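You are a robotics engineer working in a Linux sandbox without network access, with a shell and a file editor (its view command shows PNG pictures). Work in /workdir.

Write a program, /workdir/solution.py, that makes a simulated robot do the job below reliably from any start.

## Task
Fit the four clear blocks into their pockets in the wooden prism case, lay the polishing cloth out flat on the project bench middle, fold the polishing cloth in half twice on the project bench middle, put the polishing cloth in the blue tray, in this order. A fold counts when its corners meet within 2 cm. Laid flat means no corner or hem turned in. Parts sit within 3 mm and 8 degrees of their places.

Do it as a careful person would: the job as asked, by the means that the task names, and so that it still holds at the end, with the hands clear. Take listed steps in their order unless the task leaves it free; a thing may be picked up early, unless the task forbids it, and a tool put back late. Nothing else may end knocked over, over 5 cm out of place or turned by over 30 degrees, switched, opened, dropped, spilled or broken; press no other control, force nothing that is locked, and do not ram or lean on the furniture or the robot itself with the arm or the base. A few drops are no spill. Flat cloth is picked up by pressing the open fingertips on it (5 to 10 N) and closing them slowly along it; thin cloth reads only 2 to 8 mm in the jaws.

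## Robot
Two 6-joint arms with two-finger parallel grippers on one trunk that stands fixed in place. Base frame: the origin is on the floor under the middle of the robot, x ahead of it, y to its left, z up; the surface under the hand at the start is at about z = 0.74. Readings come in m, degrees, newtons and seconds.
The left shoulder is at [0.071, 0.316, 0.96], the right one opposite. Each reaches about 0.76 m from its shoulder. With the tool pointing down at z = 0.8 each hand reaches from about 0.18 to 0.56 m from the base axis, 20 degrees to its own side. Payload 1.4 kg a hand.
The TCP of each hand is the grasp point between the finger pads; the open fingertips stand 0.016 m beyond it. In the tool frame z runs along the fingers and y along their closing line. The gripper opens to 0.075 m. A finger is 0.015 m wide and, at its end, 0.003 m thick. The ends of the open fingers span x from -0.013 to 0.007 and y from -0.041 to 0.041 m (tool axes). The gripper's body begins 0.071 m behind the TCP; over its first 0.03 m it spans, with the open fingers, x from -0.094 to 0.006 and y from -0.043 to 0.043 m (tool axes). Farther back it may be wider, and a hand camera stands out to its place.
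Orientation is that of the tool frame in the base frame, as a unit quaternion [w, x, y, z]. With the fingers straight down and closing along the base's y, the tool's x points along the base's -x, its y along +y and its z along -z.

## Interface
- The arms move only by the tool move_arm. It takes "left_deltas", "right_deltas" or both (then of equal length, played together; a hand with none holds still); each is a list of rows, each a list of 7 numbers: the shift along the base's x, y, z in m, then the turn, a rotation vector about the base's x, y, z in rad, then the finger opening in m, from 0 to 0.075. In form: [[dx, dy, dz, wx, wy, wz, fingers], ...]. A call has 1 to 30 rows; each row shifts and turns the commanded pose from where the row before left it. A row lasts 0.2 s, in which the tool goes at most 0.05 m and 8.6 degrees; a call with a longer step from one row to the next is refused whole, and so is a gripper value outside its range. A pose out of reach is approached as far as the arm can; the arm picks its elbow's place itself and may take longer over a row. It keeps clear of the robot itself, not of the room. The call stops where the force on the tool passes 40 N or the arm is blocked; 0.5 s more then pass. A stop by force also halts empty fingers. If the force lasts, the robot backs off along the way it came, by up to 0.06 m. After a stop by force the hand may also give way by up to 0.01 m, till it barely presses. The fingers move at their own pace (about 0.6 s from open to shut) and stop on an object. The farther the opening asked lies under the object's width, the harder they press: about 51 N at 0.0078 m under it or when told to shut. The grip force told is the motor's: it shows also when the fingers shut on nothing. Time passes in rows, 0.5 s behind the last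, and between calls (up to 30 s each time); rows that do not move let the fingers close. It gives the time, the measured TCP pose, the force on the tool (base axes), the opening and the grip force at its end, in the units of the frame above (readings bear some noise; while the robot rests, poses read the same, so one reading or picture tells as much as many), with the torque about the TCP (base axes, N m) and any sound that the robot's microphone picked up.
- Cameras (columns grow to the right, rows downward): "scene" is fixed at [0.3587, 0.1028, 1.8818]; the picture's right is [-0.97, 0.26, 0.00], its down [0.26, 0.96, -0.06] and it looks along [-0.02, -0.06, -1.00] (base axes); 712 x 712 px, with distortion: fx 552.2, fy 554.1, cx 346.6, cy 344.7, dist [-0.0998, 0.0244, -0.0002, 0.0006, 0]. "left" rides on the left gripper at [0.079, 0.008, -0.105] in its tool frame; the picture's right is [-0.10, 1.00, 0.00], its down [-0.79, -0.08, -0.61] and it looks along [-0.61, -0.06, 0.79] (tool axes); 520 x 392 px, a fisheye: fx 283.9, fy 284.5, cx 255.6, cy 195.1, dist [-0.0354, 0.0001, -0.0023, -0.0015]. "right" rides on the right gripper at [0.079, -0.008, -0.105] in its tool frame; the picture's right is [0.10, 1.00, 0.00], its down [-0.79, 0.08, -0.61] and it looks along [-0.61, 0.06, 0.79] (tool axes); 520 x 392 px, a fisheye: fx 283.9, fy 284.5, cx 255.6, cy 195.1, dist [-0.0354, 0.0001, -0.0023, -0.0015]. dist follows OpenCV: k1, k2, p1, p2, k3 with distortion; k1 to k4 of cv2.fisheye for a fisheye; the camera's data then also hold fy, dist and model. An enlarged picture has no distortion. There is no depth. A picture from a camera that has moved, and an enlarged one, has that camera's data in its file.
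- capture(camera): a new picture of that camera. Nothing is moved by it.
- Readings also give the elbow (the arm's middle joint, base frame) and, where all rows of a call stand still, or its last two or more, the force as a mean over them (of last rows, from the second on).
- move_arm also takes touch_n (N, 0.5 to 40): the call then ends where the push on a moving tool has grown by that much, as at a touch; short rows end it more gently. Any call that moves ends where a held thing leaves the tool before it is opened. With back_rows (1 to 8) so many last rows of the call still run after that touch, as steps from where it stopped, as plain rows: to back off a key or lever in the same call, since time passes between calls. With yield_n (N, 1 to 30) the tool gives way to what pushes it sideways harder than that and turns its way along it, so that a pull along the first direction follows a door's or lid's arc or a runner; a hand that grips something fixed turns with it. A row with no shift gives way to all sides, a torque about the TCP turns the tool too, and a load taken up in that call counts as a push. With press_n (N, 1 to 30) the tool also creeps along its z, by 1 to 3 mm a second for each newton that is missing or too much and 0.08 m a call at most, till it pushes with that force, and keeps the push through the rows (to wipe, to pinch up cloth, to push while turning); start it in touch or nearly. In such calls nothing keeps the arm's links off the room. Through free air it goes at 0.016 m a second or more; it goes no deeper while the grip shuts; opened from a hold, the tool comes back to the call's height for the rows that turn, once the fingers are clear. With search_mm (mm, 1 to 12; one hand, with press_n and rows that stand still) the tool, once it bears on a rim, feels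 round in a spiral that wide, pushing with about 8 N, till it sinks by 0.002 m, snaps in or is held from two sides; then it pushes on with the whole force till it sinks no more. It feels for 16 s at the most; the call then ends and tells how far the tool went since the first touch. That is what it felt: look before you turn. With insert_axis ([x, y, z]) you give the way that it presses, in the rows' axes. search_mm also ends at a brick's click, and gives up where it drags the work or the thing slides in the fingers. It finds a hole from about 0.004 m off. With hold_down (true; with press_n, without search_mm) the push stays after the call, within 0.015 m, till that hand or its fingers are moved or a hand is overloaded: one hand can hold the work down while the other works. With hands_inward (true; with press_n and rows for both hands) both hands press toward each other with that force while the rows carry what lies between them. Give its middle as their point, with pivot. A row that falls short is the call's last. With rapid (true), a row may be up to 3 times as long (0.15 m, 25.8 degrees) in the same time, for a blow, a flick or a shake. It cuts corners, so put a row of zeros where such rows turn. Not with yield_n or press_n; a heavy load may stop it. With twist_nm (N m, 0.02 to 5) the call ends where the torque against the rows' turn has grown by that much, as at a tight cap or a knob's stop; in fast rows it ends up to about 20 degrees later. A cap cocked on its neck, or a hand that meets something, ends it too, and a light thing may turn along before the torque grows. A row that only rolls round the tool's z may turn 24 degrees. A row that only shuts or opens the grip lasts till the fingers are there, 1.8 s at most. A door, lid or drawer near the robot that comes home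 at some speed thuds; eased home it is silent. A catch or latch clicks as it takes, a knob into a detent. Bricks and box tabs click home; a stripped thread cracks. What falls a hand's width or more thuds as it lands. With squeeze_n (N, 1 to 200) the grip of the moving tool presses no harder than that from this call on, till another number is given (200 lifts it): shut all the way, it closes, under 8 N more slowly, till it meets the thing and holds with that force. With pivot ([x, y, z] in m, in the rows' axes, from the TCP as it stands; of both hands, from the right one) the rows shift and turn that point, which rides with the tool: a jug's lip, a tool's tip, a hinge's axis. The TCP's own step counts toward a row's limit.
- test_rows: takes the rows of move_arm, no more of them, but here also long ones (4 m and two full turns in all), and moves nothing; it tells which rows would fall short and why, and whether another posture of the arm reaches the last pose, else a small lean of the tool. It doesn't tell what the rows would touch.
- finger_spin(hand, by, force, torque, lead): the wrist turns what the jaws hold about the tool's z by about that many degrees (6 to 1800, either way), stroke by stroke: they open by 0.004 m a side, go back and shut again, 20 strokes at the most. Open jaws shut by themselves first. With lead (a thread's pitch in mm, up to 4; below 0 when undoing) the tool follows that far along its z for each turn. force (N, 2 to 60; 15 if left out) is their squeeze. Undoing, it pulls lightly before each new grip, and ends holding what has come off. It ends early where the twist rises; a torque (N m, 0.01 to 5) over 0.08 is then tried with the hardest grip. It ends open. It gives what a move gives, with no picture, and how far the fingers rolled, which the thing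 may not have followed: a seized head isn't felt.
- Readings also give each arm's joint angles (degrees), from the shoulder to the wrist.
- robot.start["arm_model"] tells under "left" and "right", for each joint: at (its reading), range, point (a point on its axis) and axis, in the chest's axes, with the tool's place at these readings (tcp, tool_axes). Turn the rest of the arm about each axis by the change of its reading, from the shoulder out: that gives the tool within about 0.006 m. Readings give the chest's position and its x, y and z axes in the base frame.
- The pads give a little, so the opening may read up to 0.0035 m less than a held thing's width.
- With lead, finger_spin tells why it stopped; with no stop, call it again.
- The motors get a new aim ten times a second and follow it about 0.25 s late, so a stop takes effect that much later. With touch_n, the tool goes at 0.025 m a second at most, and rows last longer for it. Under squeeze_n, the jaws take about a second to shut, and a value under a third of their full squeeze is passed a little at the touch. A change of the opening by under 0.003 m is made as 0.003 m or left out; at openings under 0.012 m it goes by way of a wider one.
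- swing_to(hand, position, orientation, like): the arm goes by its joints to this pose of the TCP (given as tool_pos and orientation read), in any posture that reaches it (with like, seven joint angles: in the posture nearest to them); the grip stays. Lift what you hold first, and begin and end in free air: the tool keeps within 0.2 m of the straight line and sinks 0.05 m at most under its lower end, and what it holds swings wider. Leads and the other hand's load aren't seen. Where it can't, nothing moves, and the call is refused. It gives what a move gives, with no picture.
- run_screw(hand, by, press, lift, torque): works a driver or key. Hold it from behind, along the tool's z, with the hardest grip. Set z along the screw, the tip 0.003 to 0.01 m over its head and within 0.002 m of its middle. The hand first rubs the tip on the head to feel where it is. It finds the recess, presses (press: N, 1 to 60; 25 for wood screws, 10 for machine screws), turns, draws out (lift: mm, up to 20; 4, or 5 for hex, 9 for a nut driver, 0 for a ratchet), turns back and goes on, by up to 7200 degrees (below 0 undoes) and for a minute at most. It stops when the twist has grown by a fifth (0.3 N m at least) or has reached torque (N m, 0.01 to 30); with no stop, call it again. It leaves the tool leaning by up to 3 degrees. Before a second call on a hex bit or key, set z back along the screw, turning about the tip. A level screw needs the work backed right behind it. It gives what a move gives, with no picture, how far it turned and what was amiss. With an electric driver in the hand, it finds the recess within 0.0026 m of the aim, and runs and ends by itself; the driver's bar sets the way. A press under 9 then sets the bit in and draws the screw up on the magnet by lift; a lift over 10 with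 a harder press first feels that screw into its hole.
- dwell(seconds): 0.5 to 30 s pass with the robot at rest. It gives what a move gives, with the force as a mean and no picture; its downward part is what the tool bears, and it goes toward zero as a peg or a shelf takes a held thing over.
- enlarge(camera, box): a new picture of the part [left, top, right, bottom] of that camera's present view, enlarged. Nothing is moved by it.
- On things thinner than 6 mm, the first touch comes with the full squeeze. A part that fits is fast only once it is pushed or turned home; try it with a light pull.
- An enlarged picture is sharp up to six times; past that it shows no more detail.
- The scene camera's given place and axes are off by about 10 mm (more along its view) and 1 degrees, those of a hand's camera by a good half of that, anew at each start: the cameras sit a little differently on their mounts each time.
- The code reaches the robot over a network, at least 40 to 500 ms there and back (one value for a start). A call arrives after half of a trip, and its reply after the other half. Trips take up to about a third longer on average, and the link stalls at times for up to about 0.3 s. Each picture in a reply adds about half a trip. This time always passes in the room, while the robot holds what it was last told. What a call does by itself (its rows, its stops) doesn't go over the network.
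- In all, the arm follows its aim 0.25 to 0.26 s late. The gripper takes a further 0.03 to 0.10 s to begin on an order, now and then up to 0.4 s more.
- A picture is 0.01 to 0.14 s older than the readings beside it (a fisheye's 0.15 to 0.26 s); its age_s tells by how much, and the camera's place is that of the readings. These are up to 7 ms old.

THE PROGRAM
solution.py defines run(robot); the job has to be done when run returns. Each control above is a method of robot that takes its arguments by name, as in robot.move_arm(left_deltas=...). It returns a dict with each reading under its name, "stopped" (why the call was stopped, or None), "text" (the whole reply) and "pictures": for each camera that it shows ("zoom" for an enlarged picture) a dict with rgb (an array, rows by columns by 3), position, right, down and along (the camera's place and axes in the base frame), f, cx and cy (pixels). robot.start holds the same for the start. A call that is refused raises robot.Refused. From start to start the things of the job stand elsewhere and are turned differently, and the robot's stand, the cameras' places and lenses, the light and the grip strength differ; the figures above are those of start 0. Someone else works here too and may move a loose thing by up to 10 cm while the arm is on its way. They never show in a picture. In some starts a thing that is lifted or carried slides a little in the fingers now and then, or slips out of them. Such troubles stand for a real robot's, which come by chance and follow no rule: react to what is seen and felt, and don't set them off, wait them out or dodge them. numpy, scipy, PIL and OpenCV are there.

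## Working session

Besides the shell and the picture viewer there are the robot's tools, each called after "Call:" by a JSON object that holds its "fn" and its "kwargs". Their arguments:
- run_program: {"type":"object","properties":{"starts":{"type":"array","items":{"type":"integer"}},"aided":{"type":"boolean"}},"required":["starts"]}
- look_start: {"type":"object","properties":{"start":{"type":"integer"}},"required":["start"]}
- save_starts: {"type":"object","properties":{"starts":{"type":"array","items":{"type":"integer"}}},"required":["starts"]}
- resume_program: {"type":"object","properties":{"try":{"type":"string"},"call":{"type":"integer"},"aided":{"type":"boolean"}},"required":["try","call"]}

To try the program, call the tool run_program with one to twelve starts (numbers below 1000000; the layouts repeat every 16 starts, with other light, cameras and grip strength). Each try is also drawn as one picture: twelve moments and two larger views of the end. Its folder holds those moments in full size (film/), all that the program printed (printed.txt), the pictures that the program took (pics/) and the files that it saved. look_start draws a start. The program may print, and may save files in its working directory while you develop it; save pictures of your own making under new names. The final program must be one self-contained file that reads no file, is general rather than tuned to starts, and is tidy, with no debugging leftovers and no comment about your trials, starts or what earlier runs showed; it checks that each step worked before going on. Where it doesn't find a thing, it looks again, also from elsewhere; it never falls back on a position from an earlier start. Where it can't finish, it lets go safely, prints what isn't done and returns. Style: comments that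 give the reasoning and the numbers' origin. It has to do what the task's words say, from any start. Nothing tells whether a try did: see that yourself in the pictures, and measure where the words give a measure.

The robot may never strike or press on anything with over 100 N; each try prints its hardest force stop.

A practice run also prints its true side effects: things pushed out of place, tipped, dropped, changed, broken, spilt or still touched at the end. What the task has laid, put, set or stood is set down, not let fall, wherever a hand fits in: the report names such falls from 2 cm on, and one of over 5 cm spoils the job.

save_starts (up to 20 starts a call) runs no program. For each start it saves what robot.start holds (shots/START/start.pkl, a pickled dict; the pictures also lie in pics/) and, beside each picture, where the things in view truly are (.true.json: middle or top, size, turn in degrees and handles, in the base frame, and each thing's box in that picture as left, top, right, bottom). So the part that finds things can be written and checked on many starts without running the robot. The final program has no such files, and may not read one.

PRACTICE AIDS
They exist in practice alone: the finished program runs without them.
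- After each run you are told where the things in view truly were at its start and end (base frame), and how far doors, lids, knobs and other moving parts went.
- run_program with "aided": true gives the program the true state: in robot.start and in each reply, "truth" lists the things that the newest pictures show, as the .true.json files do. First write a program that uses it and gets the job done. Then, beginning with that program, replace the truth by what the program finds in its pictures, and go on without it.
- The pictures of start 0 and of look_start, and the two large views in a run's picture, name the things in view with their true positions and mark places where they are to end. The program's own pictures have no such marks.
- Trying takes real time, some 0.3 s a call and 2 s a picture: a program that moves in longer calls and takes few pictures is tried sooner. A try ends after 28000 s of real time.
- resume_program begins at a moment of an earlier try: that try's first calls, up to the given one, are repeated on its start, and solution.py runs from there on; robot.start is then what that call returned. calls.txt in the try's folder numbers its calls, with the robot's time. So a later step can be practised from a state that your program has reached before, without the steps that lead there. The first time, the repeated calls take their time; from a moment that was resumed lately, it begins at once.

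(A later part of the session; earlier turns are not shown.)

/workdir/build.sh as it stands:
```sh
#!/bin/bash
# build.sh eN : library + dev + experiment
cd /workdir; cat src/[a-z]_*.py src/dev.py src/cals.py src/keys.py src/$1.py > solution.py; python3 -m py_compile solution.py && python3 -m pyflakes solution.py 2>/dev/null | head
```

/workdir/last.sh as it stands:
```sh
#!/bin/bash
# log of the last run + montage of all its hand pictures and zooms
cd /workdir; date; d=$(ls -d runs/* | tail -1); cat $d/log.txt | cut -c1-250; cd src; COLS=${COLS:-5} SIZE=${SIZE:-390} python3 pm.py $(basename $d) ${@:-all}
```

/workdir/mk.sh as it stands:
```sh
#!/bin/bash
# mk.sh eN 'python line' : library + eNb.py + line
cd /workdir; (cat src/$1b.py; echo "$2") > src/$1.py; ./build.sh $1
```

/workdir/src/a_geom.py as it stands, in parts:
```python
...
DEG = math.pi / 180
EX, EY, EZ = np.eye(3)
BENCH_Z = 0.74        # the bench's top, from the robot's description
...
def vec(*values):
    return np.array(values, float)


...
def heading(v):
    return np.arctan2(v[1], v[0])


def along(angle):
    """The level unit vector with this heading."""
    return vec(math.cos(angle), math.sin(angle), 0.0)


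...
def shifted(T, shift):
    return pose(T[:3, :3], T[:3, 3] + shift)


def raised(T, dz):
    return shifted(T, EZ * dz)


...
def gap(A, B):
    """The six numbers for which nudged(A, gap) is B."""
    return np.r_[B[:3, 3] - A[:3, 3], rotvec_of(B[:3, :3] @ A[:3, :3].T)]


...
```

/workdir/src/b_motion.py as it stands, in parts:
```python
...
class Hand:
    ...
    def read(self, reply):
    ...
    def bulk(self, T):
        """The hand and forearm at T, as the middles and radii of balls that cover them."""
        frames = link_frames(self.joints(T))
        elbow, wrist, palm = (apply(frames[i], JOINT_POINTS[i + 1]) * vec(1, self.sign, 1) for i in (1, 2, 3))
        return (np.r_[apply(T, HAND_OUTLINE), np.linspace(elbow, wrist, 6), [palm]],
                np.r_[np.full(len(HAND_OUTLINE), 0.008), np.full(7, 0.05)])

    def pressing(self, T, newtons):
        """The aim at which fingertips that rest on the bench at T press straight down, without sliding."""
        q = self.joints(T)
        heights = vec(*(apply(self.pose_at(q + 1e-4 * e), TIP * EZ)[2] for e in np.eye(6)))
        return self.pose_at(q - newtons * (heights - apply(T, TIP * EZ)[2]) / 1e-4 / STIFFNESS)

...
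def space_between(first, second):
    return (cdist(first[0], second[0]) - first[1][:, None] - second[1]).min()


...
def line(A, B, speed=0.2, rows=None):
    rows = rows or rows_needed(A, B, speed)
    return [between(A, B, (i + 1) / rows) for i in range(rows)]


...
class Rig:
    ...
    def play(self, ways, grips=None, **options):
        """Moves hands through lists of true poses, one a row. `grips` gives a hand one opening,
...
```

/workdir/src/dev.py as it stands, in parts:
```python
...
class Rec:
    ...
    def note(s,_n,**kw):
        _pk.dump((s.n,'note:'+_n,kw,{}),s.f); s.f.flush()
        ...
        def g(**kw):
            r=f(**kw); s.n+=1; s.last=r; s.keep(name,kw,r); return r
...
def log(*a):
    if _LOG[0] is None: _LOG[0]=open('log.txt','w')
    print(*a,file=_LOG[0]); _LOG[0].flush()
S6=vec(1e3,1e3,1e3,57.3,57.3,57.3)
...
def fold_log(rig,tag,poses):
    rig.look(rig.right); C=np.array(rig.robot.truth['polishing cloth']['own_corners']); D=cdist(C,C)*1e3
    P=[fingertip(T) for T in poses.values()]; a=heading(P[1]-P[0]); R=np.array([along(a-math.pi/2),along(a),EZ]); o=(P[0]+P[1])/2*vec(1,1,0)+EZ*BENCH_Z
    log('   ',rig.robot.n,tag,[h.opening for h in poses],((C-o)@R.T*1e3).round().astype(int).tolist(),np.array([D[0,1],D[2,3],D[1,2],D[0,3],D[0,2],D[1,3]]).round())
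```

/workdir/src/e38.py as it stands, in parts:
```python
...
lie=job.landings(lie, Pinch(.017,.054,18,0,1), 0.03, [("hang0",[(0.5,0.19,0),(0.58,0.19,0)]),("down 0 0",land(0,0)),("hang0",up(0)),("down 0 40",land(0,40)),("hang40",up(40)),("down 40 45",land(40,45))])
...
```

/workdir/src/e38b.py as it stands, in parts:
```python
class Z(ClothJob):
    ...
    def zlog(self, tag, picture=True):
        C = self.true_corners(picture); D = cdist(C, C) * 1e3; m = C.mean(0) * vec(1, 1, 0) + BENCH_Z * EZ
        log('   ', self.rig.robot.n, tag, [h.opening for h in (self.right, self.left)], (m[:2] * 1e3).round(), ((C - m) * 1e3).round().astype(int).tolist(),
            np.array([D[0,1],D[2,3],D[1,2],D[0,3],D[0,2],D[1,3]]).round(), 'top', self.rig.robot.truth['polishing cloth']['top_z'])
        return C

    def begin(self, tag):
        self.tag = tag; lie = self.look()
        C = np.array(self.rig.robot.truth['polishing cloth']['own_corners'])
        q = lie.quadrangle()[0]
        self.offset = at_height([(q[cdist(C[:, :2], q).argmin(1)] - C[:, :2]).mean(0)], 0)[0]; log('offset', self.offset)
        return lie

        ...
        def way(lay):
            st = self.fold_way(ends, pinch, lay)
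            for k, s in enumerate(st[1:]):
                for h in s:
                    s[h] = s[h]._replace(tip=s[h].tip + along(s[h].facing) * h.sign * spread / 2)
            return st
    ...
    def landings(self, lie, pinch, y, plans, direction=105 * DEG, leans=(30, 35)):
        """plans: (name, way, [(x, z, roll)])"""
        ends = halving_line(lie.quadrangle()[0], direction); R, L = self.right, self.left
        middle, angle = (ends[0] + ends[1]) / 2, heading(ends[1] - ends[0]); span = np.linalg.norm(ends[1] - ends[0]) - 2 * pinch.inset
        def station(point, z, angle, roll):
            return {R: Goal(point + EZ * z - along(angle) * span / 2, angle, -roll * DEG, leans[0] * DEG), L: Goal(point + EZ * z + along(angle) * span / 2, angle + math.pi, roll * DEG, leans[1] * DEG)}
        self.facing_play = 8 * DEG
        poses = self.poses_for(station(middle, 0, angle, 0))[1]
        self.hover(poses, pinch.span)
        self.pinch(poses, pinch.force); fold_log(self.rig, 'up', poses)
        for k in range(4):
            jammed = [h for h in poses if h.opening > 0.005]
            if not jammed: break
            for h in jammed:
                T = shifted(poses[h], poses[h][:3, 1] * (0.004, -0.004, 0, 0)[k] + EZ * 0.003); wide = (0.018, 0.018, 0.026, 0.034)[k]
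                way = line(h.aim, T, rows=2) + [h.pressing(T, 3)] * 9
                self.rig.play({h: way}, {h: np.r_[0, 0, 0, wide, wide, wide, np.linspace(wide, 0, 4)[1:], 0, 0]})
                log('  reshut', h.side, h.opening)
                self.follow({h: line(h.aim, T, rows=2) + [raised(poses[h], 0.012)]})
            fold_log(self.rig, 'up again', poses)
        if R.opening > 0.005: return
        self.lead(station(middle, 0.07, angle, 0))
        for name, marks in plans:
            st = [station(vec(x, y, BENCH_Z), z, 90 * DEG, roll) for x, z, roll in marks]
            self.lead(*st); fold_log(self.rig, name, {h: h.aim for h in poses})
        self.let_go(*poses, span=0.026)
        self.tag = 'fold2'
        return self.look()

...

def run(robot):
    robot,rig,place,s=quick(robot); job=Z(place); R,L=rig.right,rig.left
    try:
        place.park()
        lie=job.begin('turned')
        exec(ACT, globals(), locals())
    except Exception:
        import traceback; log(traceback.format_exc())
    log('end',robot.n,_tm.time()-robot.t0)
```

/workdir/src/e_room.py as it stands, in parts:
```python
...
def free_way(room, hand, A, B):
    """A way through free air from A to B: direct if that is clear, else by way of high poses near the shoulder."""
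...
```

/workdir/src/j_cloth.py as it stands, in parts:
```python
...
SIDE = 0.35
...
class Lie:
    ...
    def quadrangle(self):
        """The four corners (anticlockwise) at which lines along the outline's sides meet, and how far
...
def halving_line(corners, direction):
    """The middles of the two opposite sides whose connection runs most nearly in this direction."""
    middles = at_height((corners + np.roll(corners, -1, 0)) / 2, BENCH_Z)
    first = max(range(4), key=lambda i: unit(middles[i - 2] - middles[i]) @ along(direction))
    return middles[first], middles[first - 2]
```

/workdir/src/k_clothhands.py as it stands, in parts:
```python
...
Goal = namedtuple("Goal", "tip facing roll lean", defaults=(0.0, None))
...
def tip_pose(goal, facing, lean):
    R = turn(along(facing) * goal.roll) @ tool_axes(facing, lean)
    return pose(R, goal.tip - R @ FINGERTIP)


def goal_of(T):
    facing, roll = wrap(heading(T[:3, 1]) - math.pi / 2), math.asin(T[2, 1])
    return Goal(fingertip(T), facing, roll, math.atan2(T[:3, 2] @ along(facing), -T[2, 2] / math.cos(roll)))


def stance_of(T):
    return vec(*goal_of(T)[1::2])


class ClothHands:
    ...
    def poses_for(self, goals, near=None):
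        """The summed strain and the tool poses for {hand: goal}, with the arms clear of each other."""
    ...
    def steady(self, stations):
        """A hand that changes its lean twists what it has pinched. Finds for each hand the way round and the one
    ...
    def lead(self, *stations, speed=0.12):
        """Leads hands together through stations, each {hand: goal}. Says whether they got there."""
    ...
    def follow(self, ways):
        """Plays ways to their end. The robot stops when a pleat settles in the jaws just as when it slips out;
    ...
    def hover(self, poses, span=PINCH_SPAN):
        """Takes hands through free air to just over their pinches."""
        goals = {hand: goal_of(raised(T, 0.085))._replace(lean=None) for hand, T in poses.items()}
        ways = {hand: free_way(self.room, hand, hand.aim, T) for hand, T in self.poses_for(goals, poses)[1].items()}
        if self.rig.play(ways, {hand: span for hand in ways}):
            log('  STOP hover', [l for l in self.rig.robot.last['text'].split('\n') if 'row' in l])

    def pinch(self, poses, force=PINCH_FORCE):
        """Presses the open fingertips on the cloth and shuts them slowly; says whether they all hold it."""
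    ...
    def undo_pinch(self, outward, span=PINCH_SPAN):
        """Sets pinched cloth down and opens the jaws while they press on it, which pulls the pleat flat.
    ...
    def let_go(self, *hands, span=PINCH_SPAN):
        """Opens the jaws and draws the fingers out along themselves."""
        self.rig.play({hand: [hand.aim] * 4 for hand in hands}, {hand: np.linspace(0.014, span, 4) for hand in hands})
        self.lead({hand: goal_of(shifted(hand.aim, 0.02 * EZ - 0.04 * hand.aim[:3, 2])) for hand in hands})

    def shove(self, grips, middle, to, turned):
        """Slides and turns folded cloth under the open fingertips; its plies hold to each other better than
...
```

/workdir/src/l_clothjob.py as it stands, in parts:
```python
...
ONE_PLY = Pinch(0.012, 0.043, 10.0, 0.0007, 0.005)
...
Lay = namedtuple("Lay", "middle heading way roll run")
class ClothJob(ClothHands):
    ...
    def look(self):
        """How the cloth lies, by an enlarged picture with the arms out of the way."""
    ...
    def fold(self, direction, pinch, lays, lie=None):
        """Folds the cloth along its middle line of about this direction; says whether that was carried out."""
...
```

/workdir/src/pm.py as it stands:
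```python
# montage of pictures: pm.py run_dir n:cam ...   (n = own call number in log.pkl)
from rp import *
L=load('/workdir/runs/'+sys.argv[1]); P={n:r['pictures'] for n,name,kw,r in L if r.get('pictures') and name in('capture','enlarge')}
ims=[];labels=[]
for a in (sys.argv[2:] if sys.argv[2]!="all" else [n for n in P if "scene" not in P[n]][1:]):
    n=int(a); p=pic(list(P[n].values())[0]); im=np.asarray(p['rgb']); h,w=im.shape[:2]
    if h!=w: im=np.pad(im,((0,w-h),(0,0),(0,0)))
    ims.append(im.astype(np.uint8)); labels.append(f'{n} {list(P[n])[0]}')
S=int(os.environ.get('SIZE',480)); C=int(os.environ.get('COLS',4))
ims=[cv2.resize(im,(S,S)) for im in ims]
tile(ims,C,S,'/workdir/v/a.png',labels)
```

```bash
cd /workdir; python3 - <<'E'
s=open('src/e38b.py').read()
add='''
    def ridge(self, lie, span, reopen, force=10, inset=0.014):
        near, far = halving_line(lie.quadrangle()[0], 0)
        facing = heading(far - near); self.facing_play = 8 * DEG
        _, stations = min((self.steady([{hand: Goal(near + along(facing) * inset, facing)}]) for hand in self.rig.hands), key=lambda o: o[0])
        poses = self.poses_for(stations[0])[1]
        self.rig.robot.note('pair', G=list(poses.values()))
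        self.hover(poses, span); self.pinch(poses, force); self.zlog('ridge up')
        if reopen: self.undo_pinch({h: np.zeros(3) for h in poses}, reopen - 0.004)
        else: self.let_go(*poses, span=0.026)
        self.tag = 'ridge'
        return self.look()

    def first(self, lie):
        y = min(lie.middle[1], max(lie.middle[1] - 0.05, 0.11))
        self.fold(90 * DEG, ONE_PLY, [Lay(vec(0.42, lie.middle[1], BENCH_Z), 90 * DEG, 1, roll * DEG, 0.24) for roll in (30, 20)], lie)
        self.tag = 'fold1'
        right, left = halving_line(self.look().quadrangle()[0], 90 * DEG)
        middle, facing = (right + left) / 2, heading(left - right)
        self.shove({hand: Goal(middle + along(facing) * hand.sign * 0.115, facing) for hand in (self.right, self.left)},
                   middle, vec(max(0.42, self.room.front + 0.19), y - 0.02, BENCH_Z), 5 * DEG - facing)
        self.tag = 'turned'
        return self.look(), y

def run(robot):'''
s=s.replace('\ndef run(robot):',add).replace("job.begin('turned')","job.begin('flat')")
open('src/e39b.py','w').write(s)
E
./mk.sh e39 'ACT="lie=job.ridge(lie,0.043,0.028); lie,y=job.first(lie); job.mfold(lie,Pinch(.017,.054,22,0,1),[Lay(vec(x,y-.02,BENCH_Z),h*DEG,1,32*DEG,.24) for x in (.41,.39) for h in (90,100)])"'
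```

```text
(no output)
```

Call:
{"fn": "resume_program", "kwargs": {"try": "046_start0", "call": 82, "aided": true}}

```text
start 0: the program ran to its end; ended at 384 s after 54 calls; force stops 0; side effects: none; picture: runs/057_start0/film.png
truly, at the start (base frame, m): wooden prism case middle [0.608, 0.378, 0.75], turned 172.0 degrees; triangular prism middle [0.346, 0.395, 0.765], turned -70.0 degrees; half-round block middle [0.266, 0.523, 0.754], turned -86.0 degrees; oblong block middle [0.436, 0.367, 0.765], turned -126.0 degrees; round block middle [0.458, 0.475, 0.759], turned -96.0 degrees; polishing cloth middle [0.446, 0.063, 0.764], its own corners [[0.435, 0.18, 0.741], [0.477, 0.101, 0.741], [0.435, -0.082, 0.741], [0.411, 0.116, 0.776]], 17% lying open; cloth tray top [0.451, -0.242, 0.744], turned -96.0 degrees; prism board middle [0.369, 0.438, 0.746], turned -90.0 degrees; blue tray middle [0.451, -0.242, 0.752], turned -96.0 degrees
truly, at the end (base frame, m): wooden prism case middle [0.608, 0.378, 0.75], turned 172.0 degrees; triangular prism middle [0.346, 0.395, 0.765], turned -70.0 degrees; half-round block middle [0.266, 0.523, 0.754], turned -86.0 degrees; oblong block middle [0.436, 0.367, 0.765], turned -126.0 degrees; round block middle [0.458, 0.475, 0.759], turned -96.0 degrees; polishing cloth middle [0.414, 0.073, 0.744], its own corners [[0.494, -0.005, 0.741], [0.468, 0.058, 0.74], [0.551, 0.07, 0.746], [0.486, -0.032, 0.741]], 31% lying open; project bench middle top [0.49, 0.108, 0.74], turned -90.0 degrees; cloth tray top [0.452, -0.286, 0.744], turned -97.0 degrees; prism board middle [0.369, 0.438, 0.746], turned -90.0 degrees
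```

```bash
cd /workdir; ./last.sh
```

```text
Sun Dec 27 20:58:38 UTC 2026
4 == flat share 0.98 quad [341. 351. 344. 350.] flaw 8 open 0.98 top 0.756 mid [0.458 0.068] d01,23,12,03,02,13 [340. 350. 344. 341. 490. 482.] 
offset [0.0131 0.0019 0.    ]
   miss [-1.9  0.2 -0.6  0.3  0.2 -0.1]
   7 left shut [-2.6  0.8 -2.5  0.3  0.2  0.2] F [ 0.23 -0.2  12.71] 0.0055 6.0 [-1.  0.]
   up [0.0018]
    9 ridge up [0.044, 0.0018] [465.  71.] [[171, -178, 14], [-174, -150, 1], [-175, 160, 1], [178, 167, 1]] [346. 353. 310. 345. 484. 474.] top 0.769
13 == ridge share 0.96 quad [344. 352. 344. 329.] flaw 7 open 0.94 top 0.755 mid [0.454 0.068] d01,23,12,03,02,13 [342. 350. 319. 345. 484. 475.] 
 fold 0.0 Lay(middle=array([0.42  , 0.0696, 0.74  ]), heading=1.5707963267948966, way=1, roll=0.5235987755982988, run=0.24) [(90, 10), (90, 0)]
   strayed 0
   miss [-0.1  0.9 -1.   0.1  0.3 -0. ]
   miss [-1.6 -0.  -0.6  0.1  0.2 -0. ]
   17 right shut [-3.2  0.1  0.3 -0.3  0.4 -0.4] F [ 0.4   0.4  13.29] 0.0019 44.2 [90. 10.]
   17 left shut [-3.2  1.1 -2.9  0.2  0.7  0.2] F [-0.57 -0.18 12.17] 0.0019 51.0 [90.  0.]
   up [0.0019, 0.0019]
    19 up [0.0019, 0.0019] [[141, -183, 8], [-171, -172, 2], [-172, 178, 1], [147, 168, 1]] [312. 318. 350. 351. 478. 465.]
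    21 hang [0.0019, 0.0018] [[3, -180, 21], [-8, -166, 12], [-2, 173, 17], [-6, 168, 24]] [ 20.   9. 339. 348. 353. 334.]
    23 down [0.0019, 0.0018] [[144, -183, 9], [151, -173, 1], [145, 179, 2], [144, 168, 4]] [ 15.  11. 352. 351. 362. 341.]
28 == fold1 share 0.50 quad [349. 172. 359. 172.] flaw 7 open 0.49 top 0.756 mid [0.5   0.068] d01,23,12,03,02,13 [ 16.  11. 352. 350. 361. 341.] C [[-2, -180, 7], [5, -171, -4], [-1, 181, -3], [-1, 170, -1]] 
 shove ['right', 'left'] -85.63793646670273
34 == turned share 0.50 quad [174. 351. 174. 349.] flaw 5 open 0.5 top 0.755 mid [ 0.453 -0.039] d01,23,12,03,02,13 [ 16.  12. 346. 342. 354. 334.] C [[-174, -24, 8], [-165, -30, -4], [176, 28, -3], [164, 27, -1]] 
 fold 0.8 Pinch(inset=0.017, span=0.054, force=22, least=0, most=1) Lay(middle=array([0.41  , 0.0496, 0.74  ]), heading=1.5707963267948966, way=1, roll=0.5585053606381855, run=0.24) [(99, 30), (279, 35)]
   miss [-0.5 -0.1 -1.5 -0.1 -0.1 -0.1]
   miss [ 0.1  1.3 -1.5  0.   0.3 -0.1]
  STOP pinch stopped in row 13 (left hand): the held thing left the tool; the commanded pose is now the measured one
   38 right shut [-5.4 -3.8 -4.3 -1.7  1.2 -1. ] F [-0.7  1.5 27. ] 0.0086 50.9 [99. 30.]
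   38 left shut [-6.9  5.7 -7.3  1.9  1.4  0.6] F [ 0.3  0.1 25.2] 0.0031 20.7 [-81.  35.]
   up [0.0079, 0.0029]
    40 up [0.0079, 0.0029] [[-169, -74, 13], [-163, -81, 1], [149, -84, 2], [135, -83, 4]] [ 15.  14. 312. 304. 318. 297.]
    42 hang [0.0077, 0.0029] [[-54, -65, 13], [-77, -20, 1], [-36, -22, 1], [1, -89, 27]] [ 52.  81.  41.  62.  48. 107.]
    44 down [0.0076, 0.003] [[145, -55, 1], [119, 8, 0], [202, 20, 5], [138, -81, 1]] [ 68. 120.  84.  27.  94.  91.]
50 == fold2 share 0.32 quad [184. 204. 209. 210.] flaw 34 open 0.31 top 0.764 mid [0.5   0.023] d01,23,12,03,02,13 [ 68. 121.  84.  28.  94.  92.] C [[-6, -28, -1], [-32, 35, -2], [51, 47, 4], [-14, -55, -1]] 
end 50 483.9266951084137
```

```bash
cd /workdir; ls src
```

```text
a_geom.py
b_motion.py
c_fit.py
cals.py
cm.py
cx.py
d_calib.py
dev.py
e1.py
e10.py
e10b.py
e11.py
e11b.py
e12.py
e12b.py
e13.py
e13b.py
e14.py
e14b.py
e15.py
e15b.py
e16.py
e16b.py
e17.py
e17b.py
e18.py
e18b.py
e19.py
e19b.py
e2.py
e20.py
e20b.py
e21.py
e21b.py
e22.py
e22b.py
e23.py
e23b.py
e24.py
e24b.py
e25.py
e25b.py
e26.py
e27.py
e27b.py
e28.py
e28b.py
e29.py
e29b.py
e3.py
e30.py
e30b.py
e31.py
e31b.py
e32.py
e33.py
e34.py
e35.py
e35b.py
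e36.py
e36b.py
e37.py
e37b.py
e38.py
e38b.py
e39.py
e39b.py
e4.py
e5.py
e6.py
e7.py
e8.py
e9.py
e_room.py
f_blocks.py
g_plan.py
h_setup.py
hm.py
i_blockjob.py
j_cloth.py
k0.py
k1.py
k_clothhands.py
k_old.txt
keys.py
l_clothjob.py
l_old.txt
l_old2.txt
load.py
log.txt
m1.py
m2.py
m3.py
m4.py
m5.py
m6.py
m7.py
mont.py
pm.py
rp.py
t1.py
t10.py
t11.py
t12.py
t13.py
t14.py
t15.py
t16.py
t17.py
t18.py
t19.py
t2.py
t20.py
t21.py
t22.py
t23.py
t24.py
t3.py
t30.py
t31.py
t32.py
t33.py
t34.py
t35.py
t36.py
t4.py
t40.py
t41.py
t42.py
t43.py
t44.py
t5.py
t6.py
t7.py
t8.py
t9.py
z1.py
z10.py
z11.py
z12.py
z13.py
z14.py
z15.py
z16.py
z17.py
z18.py
z19.py
z2.py
z20.py
z21.py
z22.py
z3.py
z4.py
z5.py
z6.py
z7.py
z8.py
z9.py
```

```bash
cd /workdir
python3 - <<'E'
s=open('src/e39b.py').read()
add='''
    def two(self, lie, y=0.05, inset=(0.012, 0.017), span=(0.054, 0.054), force=(14, 14), flip=(1, 1), lean=(-20, 30), shift=0.0, close=(0, 0), roll=32, rows=8, land=True):
        """right = open edge, left = tube"""
        R, L = self.right, self.left; H = (R, L)
        a, b = halving_line(lie.quadrangle()[0], 105 * DEG); angle = heading(b - a); fwd = along(angle - math.pi / 2)
        tips = (a + along(angle) * inset[0] + fwd * shift, b - along(angle) * inset[1] + fwd * shift)
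        middle, apart = (tips[0] + tips[1]) / 2, np.linalg.norm(tips[1] - tips[0])
        def station(point, z, angle, roll):
            return {h: Goal(point + EZ * z + along(angle) * h.sign * apart / 2, angle + f * math.pi, -roll * DEG * (1 - 2 * f), l * DEG) for h, f, l in zip(H, flip, lean)}
        self.station = station
        self.facing_play = 8 * DEG
        strain, poses = self.poses_for(station(middle, 0, angle, 0))
        log(' two', round(strain, 1), [(stance_of(T) / DEG).round() for T in poses.values()], space_between(*(h.bulk(T) for h, T in poses.items())))
        goals = {hand: goal_of(raised(T, 0.085))._replace(lean=None) for hand, T in poses.items()}
        self.rig.play({hand: free_way(self.room, hand, hand.aim, T) for hand, T in self.poses_for(goals, poses)[1].items()}, dict(zip(H, span)))
        self.lead({hand: goal_of(raised(T, 0.035)) for hand, T in poses.items()}, {hand: goal_of(raised(T, 0.012)) for hand, T in poses.items()})
        ways = {}
        for (hand, T), f in zip(list(poses.items()), force):
            poses[hand] = T = shifted(T, -np.clip(gap(hand.aim, hand.at)[:3], -0.004, 0.004) * vec(1, 1, 0))
            ways[hand] = line(hand.aim, T, rows=2) + line(T, hand.pressing(T, f), rows=3)
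        stop = self.rig.play({hand: way + way[-1:] * (rows + 1) for hand, way in ways.items()}, {hand: np.r_[np.full(6, hand.grip), np.linspace(hand.grip, c, rows)] for hand, c in zip(H, close)})
        if stop:
            log('  STOP', stop)
            self.rig.play({hand: way[-1:] * 4 for hand, way in ways.items()}, {hand: np.linspace(hand.opening, c, 4) for hand, c in zip(H, close)})
        for hand, T in poses.items():
            log('  ', self.rig.robot.n, hand.side, 'shut', (gap(T, hand.at) * S6).round(1), 'F', hand.force, hand.opening, self.rig.robot.last[hand.side + '_grasp_force'])
        self.follow({hand: line(hand.aim, T, rows=2) + [raised(T, 0.012)] for hand, T in poses.items()})
        fold_log(self.rig, 'up', poses)
        for k in range(3):
            if R.opening < 0.005 + close[0]: break
            T = shifted(poses[R], -along(angle) * (0.005, -0.008, 0.008)[k] + EZ * 0.003); wide = (0.018, 0.018, 0.026)[k]
            self.rig.play({R: line(R.aim, raised(poses[R], 0.003), rows=2) + [raised(poses[R], 0.003)] * 2 + line(raised(poses[R], 0.003), T, rows=2) + [R.pressing(T, 3)] * 6}, {R: np.r_[0, 0, wide, wide, wide, wide, wide, np.linspace(wide, 0, 4)[1:], 0, 0]})
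            self.follow({R: line(R.aim, T, rows=2) + [raised(poses[R], 0.012)]})
            fold_log(self.rig, 'reshut', poses)
        end = vec(0.41 - SIDE / 4 + span[0] / 2, y, BENCH_Z)
        aims = lambda: {h: h.aim for h in H}
        self.lead(station(middle, 0.07, angle, 0), station((middle + end + 0.27 * EX) / 2, 0.19, (angle + 90 * DEG) / 2, 0), station(end + 0.25 * EX, 0.19, 90 * DEG, 0)); fold_log(self.rig, 'hang0', aims())
        if land:
            self.lead(*[station(end + EX * back, z, 90 * DEG, roll) for back, z in ((0.26, 0.18), (0.24, 0.158), (0.144, 0.115), (0.02, 0.02), (0, 0.008))]); fold_log(self.rig, 'down', aims())
            self.let_go(*H, span=0.026); self.zlog('free')

def run(robot):'''
s=s.replace('\ndef run(robot):',add)
open('src/e40b.py','w').write(s)
E
./mk.sh e40 'ACT="job.two(lie)"'
```

```text
(no output)
```

Call:
{"fn": "resume_program", "kwargs": {"try": "046_start0", "call": 103, "aided": true}}

```text
start 0: the program ran to its end; ended at 367 s after 26 calls; force stops 0; side effects: none; picture: runs/058_start0/film.png
truly, at the start (base frame, m): wooden prism case middle [0.608, 0.378, 0.75], turned 172.0 degrees; triangular prism middle [0.346, 0.395, 0.765], turned -70.0 degrees; half-round block middle [0.266, 0.523, 0.754], turned -86.0 degrees; oblong block middle [0.436, 0.367, 0.765], turned -126.0 degrees; round block middle [0.458, 0.475, 0.759], turned -96.0 degrees; polishing cloth middle [0.446, 0.063, 0.764], its own corners [[0.435, 0.18, 0.741], [0.477, 0.101, 0.741], [0.435, -0.082, 0.741], [0.411, 0.116, 0.776]], 17% lying open; cloth tray top [0.451, -0.242, 0.744], turned -96.0 degrees; prism board middle [0.369, 0.438, 0.746], turned -90.0 degrees; blue tray middle [0.451, -0.242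, 0.752], turned -96.0 degrees
truly, at the end (base frame, m): wooden prism case middle [0.608, 0.378, 0.75], turned 172.0 degrees; triangular prism middle [0.346, 0.395, 0.765], turned -70.0 degrees; half-round block middle [0.266, 0.523, 0.754], turned -86.0 degrees; oblong block middle [0.436, 0.367, 0.765], turned -126.0 degrees; round block middle [0.458, 0.475, 0.759], turned -96.0 degrees; polishing cloth middle [0.405, 0.057, 0.745], its own corners [[0.479, -0.024, 0.741], [0.498, -0.012, 0.742], [0.504, -0.018, 0.743], [0.487, -0.024, 0.744]], 26% lying open; project bench middle top [0.49, 0.108, 0.74], turned -90.0 degrees; cloth tray top [0.452, -0.286, 0.744], turned -97.0 degrees; blue tray middle [0.452, -0.286, 0.752], turned -97.0 degrees; prism board middle [0.369, 0.438, 0.746], turned -90.0 degrees
```

```bash
cd /workdir; ./last.sh
```

```text
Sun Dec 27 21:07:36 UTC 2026
4 == flat share 0.50 quad [173. 349. 174. 353.] flaw 4 open 0.49 top 0.755 mid [ 0.453 -0.04 ] d01,23,12,03,02,13 [ 13.  10. 345. 341. 351. 335.] 
offset [ 0.0086 -0.0002  0.    ]
 two 0.5 [array([-81., -22.]), array([-81.,  32.])] 0.04384130083890837
   7 right shut [-0.6 -0.7  2.4  0.1  0.2 -0.4] F [-0.73 -1.23 17.48] 0.0081 36.6
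   7 left shut [-5.4  0.7 -2.2  0.7  0.8  0.4] F [-0.68  0.93 17.23] 0.003 20.1
    9 up [0.0078, 0.003] [[-163, -77, 12], [-159, -81, 1], [155, -76, 2], [140, -76, 4]] [ 12.  14. 313. 304. 318. 299.]
    12 reshut [0.0069, 0.003] [[-162, -76, 13], [-158, -79, 1], [153, -78, 2], [139, -77, 4]] [ 13.  14. 312. 301. 315. 298.]
    15 reshut [0.0049, 0.003] [[-163, -74, 14], [-160, -76, 1], [153, -77, 2], [138, -76, 4]] [ 13.  15. 313. 301. 316. 298.]
  strained [ 0.5695 -0.0238  0.93   -1.5299  0.      0.5636  0.1204  0.93   -1.5299  0.    ] [array([-87.6575, -20.    ]), array([-78.6575,  41.    ])]
  strained [ 0.5995 -0.0222  0.93   -1.5708 -0.      0.5995  0.1222  0.93   -1.5708 -0.    ] [array([-90., -20.]), array([-73.,  48.])]
    17 hang0 [0.0048, 0.003] [[-57, -7, 31], [-34, -20, 22], [-9, -54, 14], [-15, -63, 28]] [29. 18. 43. 71. 70. 47.]
    19 down [0.0048, 0.003] [[129, -74, 1], [147, -62, 2], [153, -68, 3], [136, -74, 4]] [22. 18.  9.  8. 25. 16.]
    22 free [0.0257, 0.026] [501. -20.] [[-13, -4, 1], [6, 8, 2], [12, 2, 3], [-5, -4, 4]] [22. 18.  9.  9. 26. 16.] top 0.768
end 22 219.3789472579956
```

```bash
cd /workdir/src; cat z21.py; python3 z21.py 058_start0:9 058_start0:12 058_start0:15 058_start0:17 058_start0:19 057_start0:40; ls ../runs/058_start0/pics | head -40
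```

```text
from rp import *
ims=[];labels=[]
for a in sys.argv[1:]:
    run,n=a.split(':'); L=load('/workdir/runs/'+run); P={k:r['pictures'] for k,name,kw,r in L if r.get('pictures') and name in('capture','enlarge')}
    im=np.asarray(pic(list(P[int(n)].values())[0])['rgb']).astype(np.uint8)
    ims.append(cv2.resize(im[90:290,150:350],(600,600),interpolation=cv2.INTER_CUBIC)); labels.append(a)
tile(ims,3,600,'/workdir/v/a.png',labels)
135_zoom.json
135_zoom.png
137_scene.json
137_scene.png
138_left.json
138_left.png
139_right.json
139_right.png
142_scene.json
142_scene.png
143_zoom.json
143_zoom.png
149_right.json
149_right.png
152_right.json
152_right.png
155_right.json
155_right.png
158_right.json
158_right.png
160_right.json
160_right.png
163_right.json
163_right.png
```

View /workdir/v/a.png

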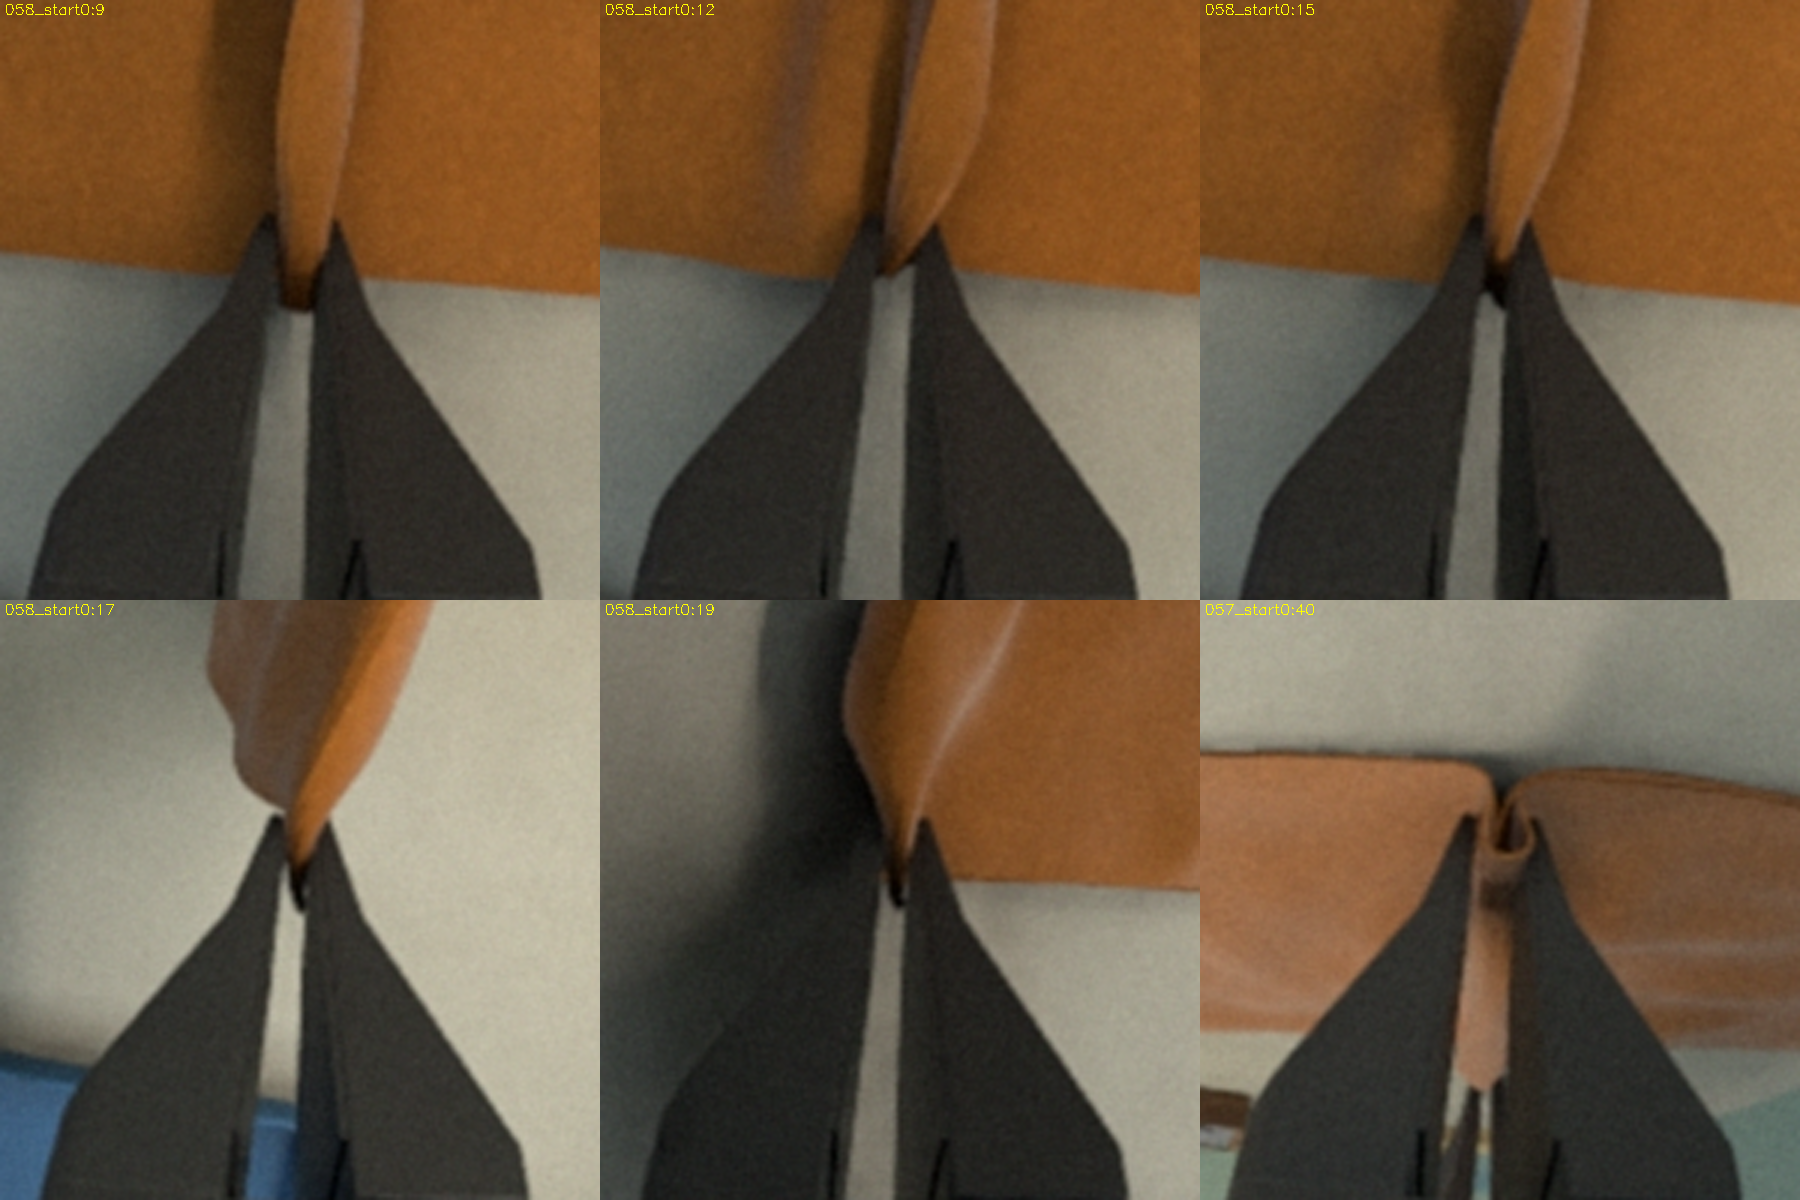

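```bash
cd /workdir
python3 - <<'E'
s=open('src/e40b.py').read()
s=s.replace('''def first(self, lie):
        y = min(lie.middle[1], max(lie.middle[1] - 0.05, 0.11))
        self.fold(90 * DEG, ONE_PLY, [Lay(vec(0.42, lie.middle[1], BENCH_Z), 90 * DEG, 1, roll * DEG, 0.24) for roll in (30, 20)], lie)''','''def first(self, lie, way=1):
        y = min(lie.middle[1], max(lie.middle[1] - 0.05, 0.11))
        self.fold(90 * DEG, ONE_PLY, [Lay(vec(0.42 if way > 0 else 0.46, lie.middle[1], BENCH_Z), 90 * DEG, way, roll * DEG, 0.24 if way > 0 else 0.22) for roll in (30, 20)], lie)''')
old=s[s.index("        for k in range(3):\n            if R.opening < 0.005 + close[0]"):s.index("        end = vec(0.41 - SIDE / 4")]
new='''        for k in range(4):
            jammed = [h for h in H if h.opening > 0.0045]
            if not jammed: break
            for h in jammed:
                T0 = raised(poses[h], 0.002); g = goal_of(T0)
                T = tip_pose(g._replace(roll=g.roll + 18 * DEG, tip=g.tip + 0.001 * EZ), g.facing, g.lean)
                self.rig.play({h: line(h.aim, T0, rows=2) + [T0] * 2 + line(T0, T, rows=3) + [T] * 5}, {h: np.r_[0, 0, [0.018] * 5, np.linspace(0.018, 0, 4)[1:], 0, 0]})
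                self.follow({h: line(h.aim, raised(poses[h], 0.012), rows=4)})
            fold_log(self.rig, 'reshut', poses)
'''
s=s.replace(old,new).replace("end + 0.27 * EX","end + 0.23 * EX").replace("station(end + 0.25 * EX, 0.19","station(end + 0.22 * EX, 0.19").replace("((0.26, 0.18), (0.24, 0.158), (0.144, 0.115)","((0.24, 0.18), (0.22, 0.158), (0.135, 0.115)")
open('src/e40b.py','w').write(s)
E
./mk.sh e40 'ACT="lie,y=job.first(lie,-1); job.two(lie,inset=(.017,.015),flip=(0,1),lean=(30,32))"'
```

```text
(no output)
```

Call:
{"fn": "resume_program", "kwargs": {"try": "046_start0", "call": 82, "aided": true}}

```text
start 0: the program ran to its end; ended at 359 s after 45 calls; force stops 0; side effects: none; picture: runs/059_start0/film.png
truly, at the start (base frame, m): wooden prism case middle [0.608, 0.378, 0.75], turned 172.0 degrees; triangular prism middle [0.346, 0.395, 0.765], turned -70.0 degrees; half-round block middle [0.266, 0.523, 0.754], turned -86.0 degrees; oblong block middle [0.436, 0.367, 0.765], turned -126.0 degrees; round block middle [0.458, 0.475, 0.759], turned -96.0 degrees; polishing cloth middle [0.446, 0.063, 0.764], its own corners [[0.435, 0.18, 0.741], [0.477, 0.101, 0.741], [0.435, -0.082, 0.741], [0.411, 0.116, 0.776]], 17% lying open; cloth tray top [0.451, -0.242, 0.744], turned -96.0 degrees; prism board middle [0.369, 0.438, 0.746], turned -90.0 degrees; blue tray middle [0.451, -0.242, 0.752], turned -96.0 degrees
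truly, at the end (base frame, m): wooden prism case middle [0.614, 0.38, 0.75], turned 173.0 degrees; triangular prism middle [0.346, 0.395, 0.765], turned -70.0 degrees; half-round block middle [0.266, 0.523, 0.754], turned -86.0 degrees; oblong block middle [0.463, 0.363, 0.758], turned -106.0 degrees; round block middle [0.457, 0.475, 0.759], turned -96.0 degrees; polishing cloth middle [0.412, 0.059, 0.745], its own corners [[0.485, 0.138, 0.753], [0.469, 0.134, 0.74], [0.49, 0.151, 0.741], [0.495, 0.133, 0.743]], 26% lying open; project bench middle top [0.49, 0.108, 0.74], turned -90.0 degrees; cloth tray top [0.452, -0.286, 0.744], turned -97.0 degrees; blue tray middle [0.452, -0.286, 0.752], turned -97.0 degrees; prism board middle [0.369, 0.437, 0.746], turned -90.0 degrees
```

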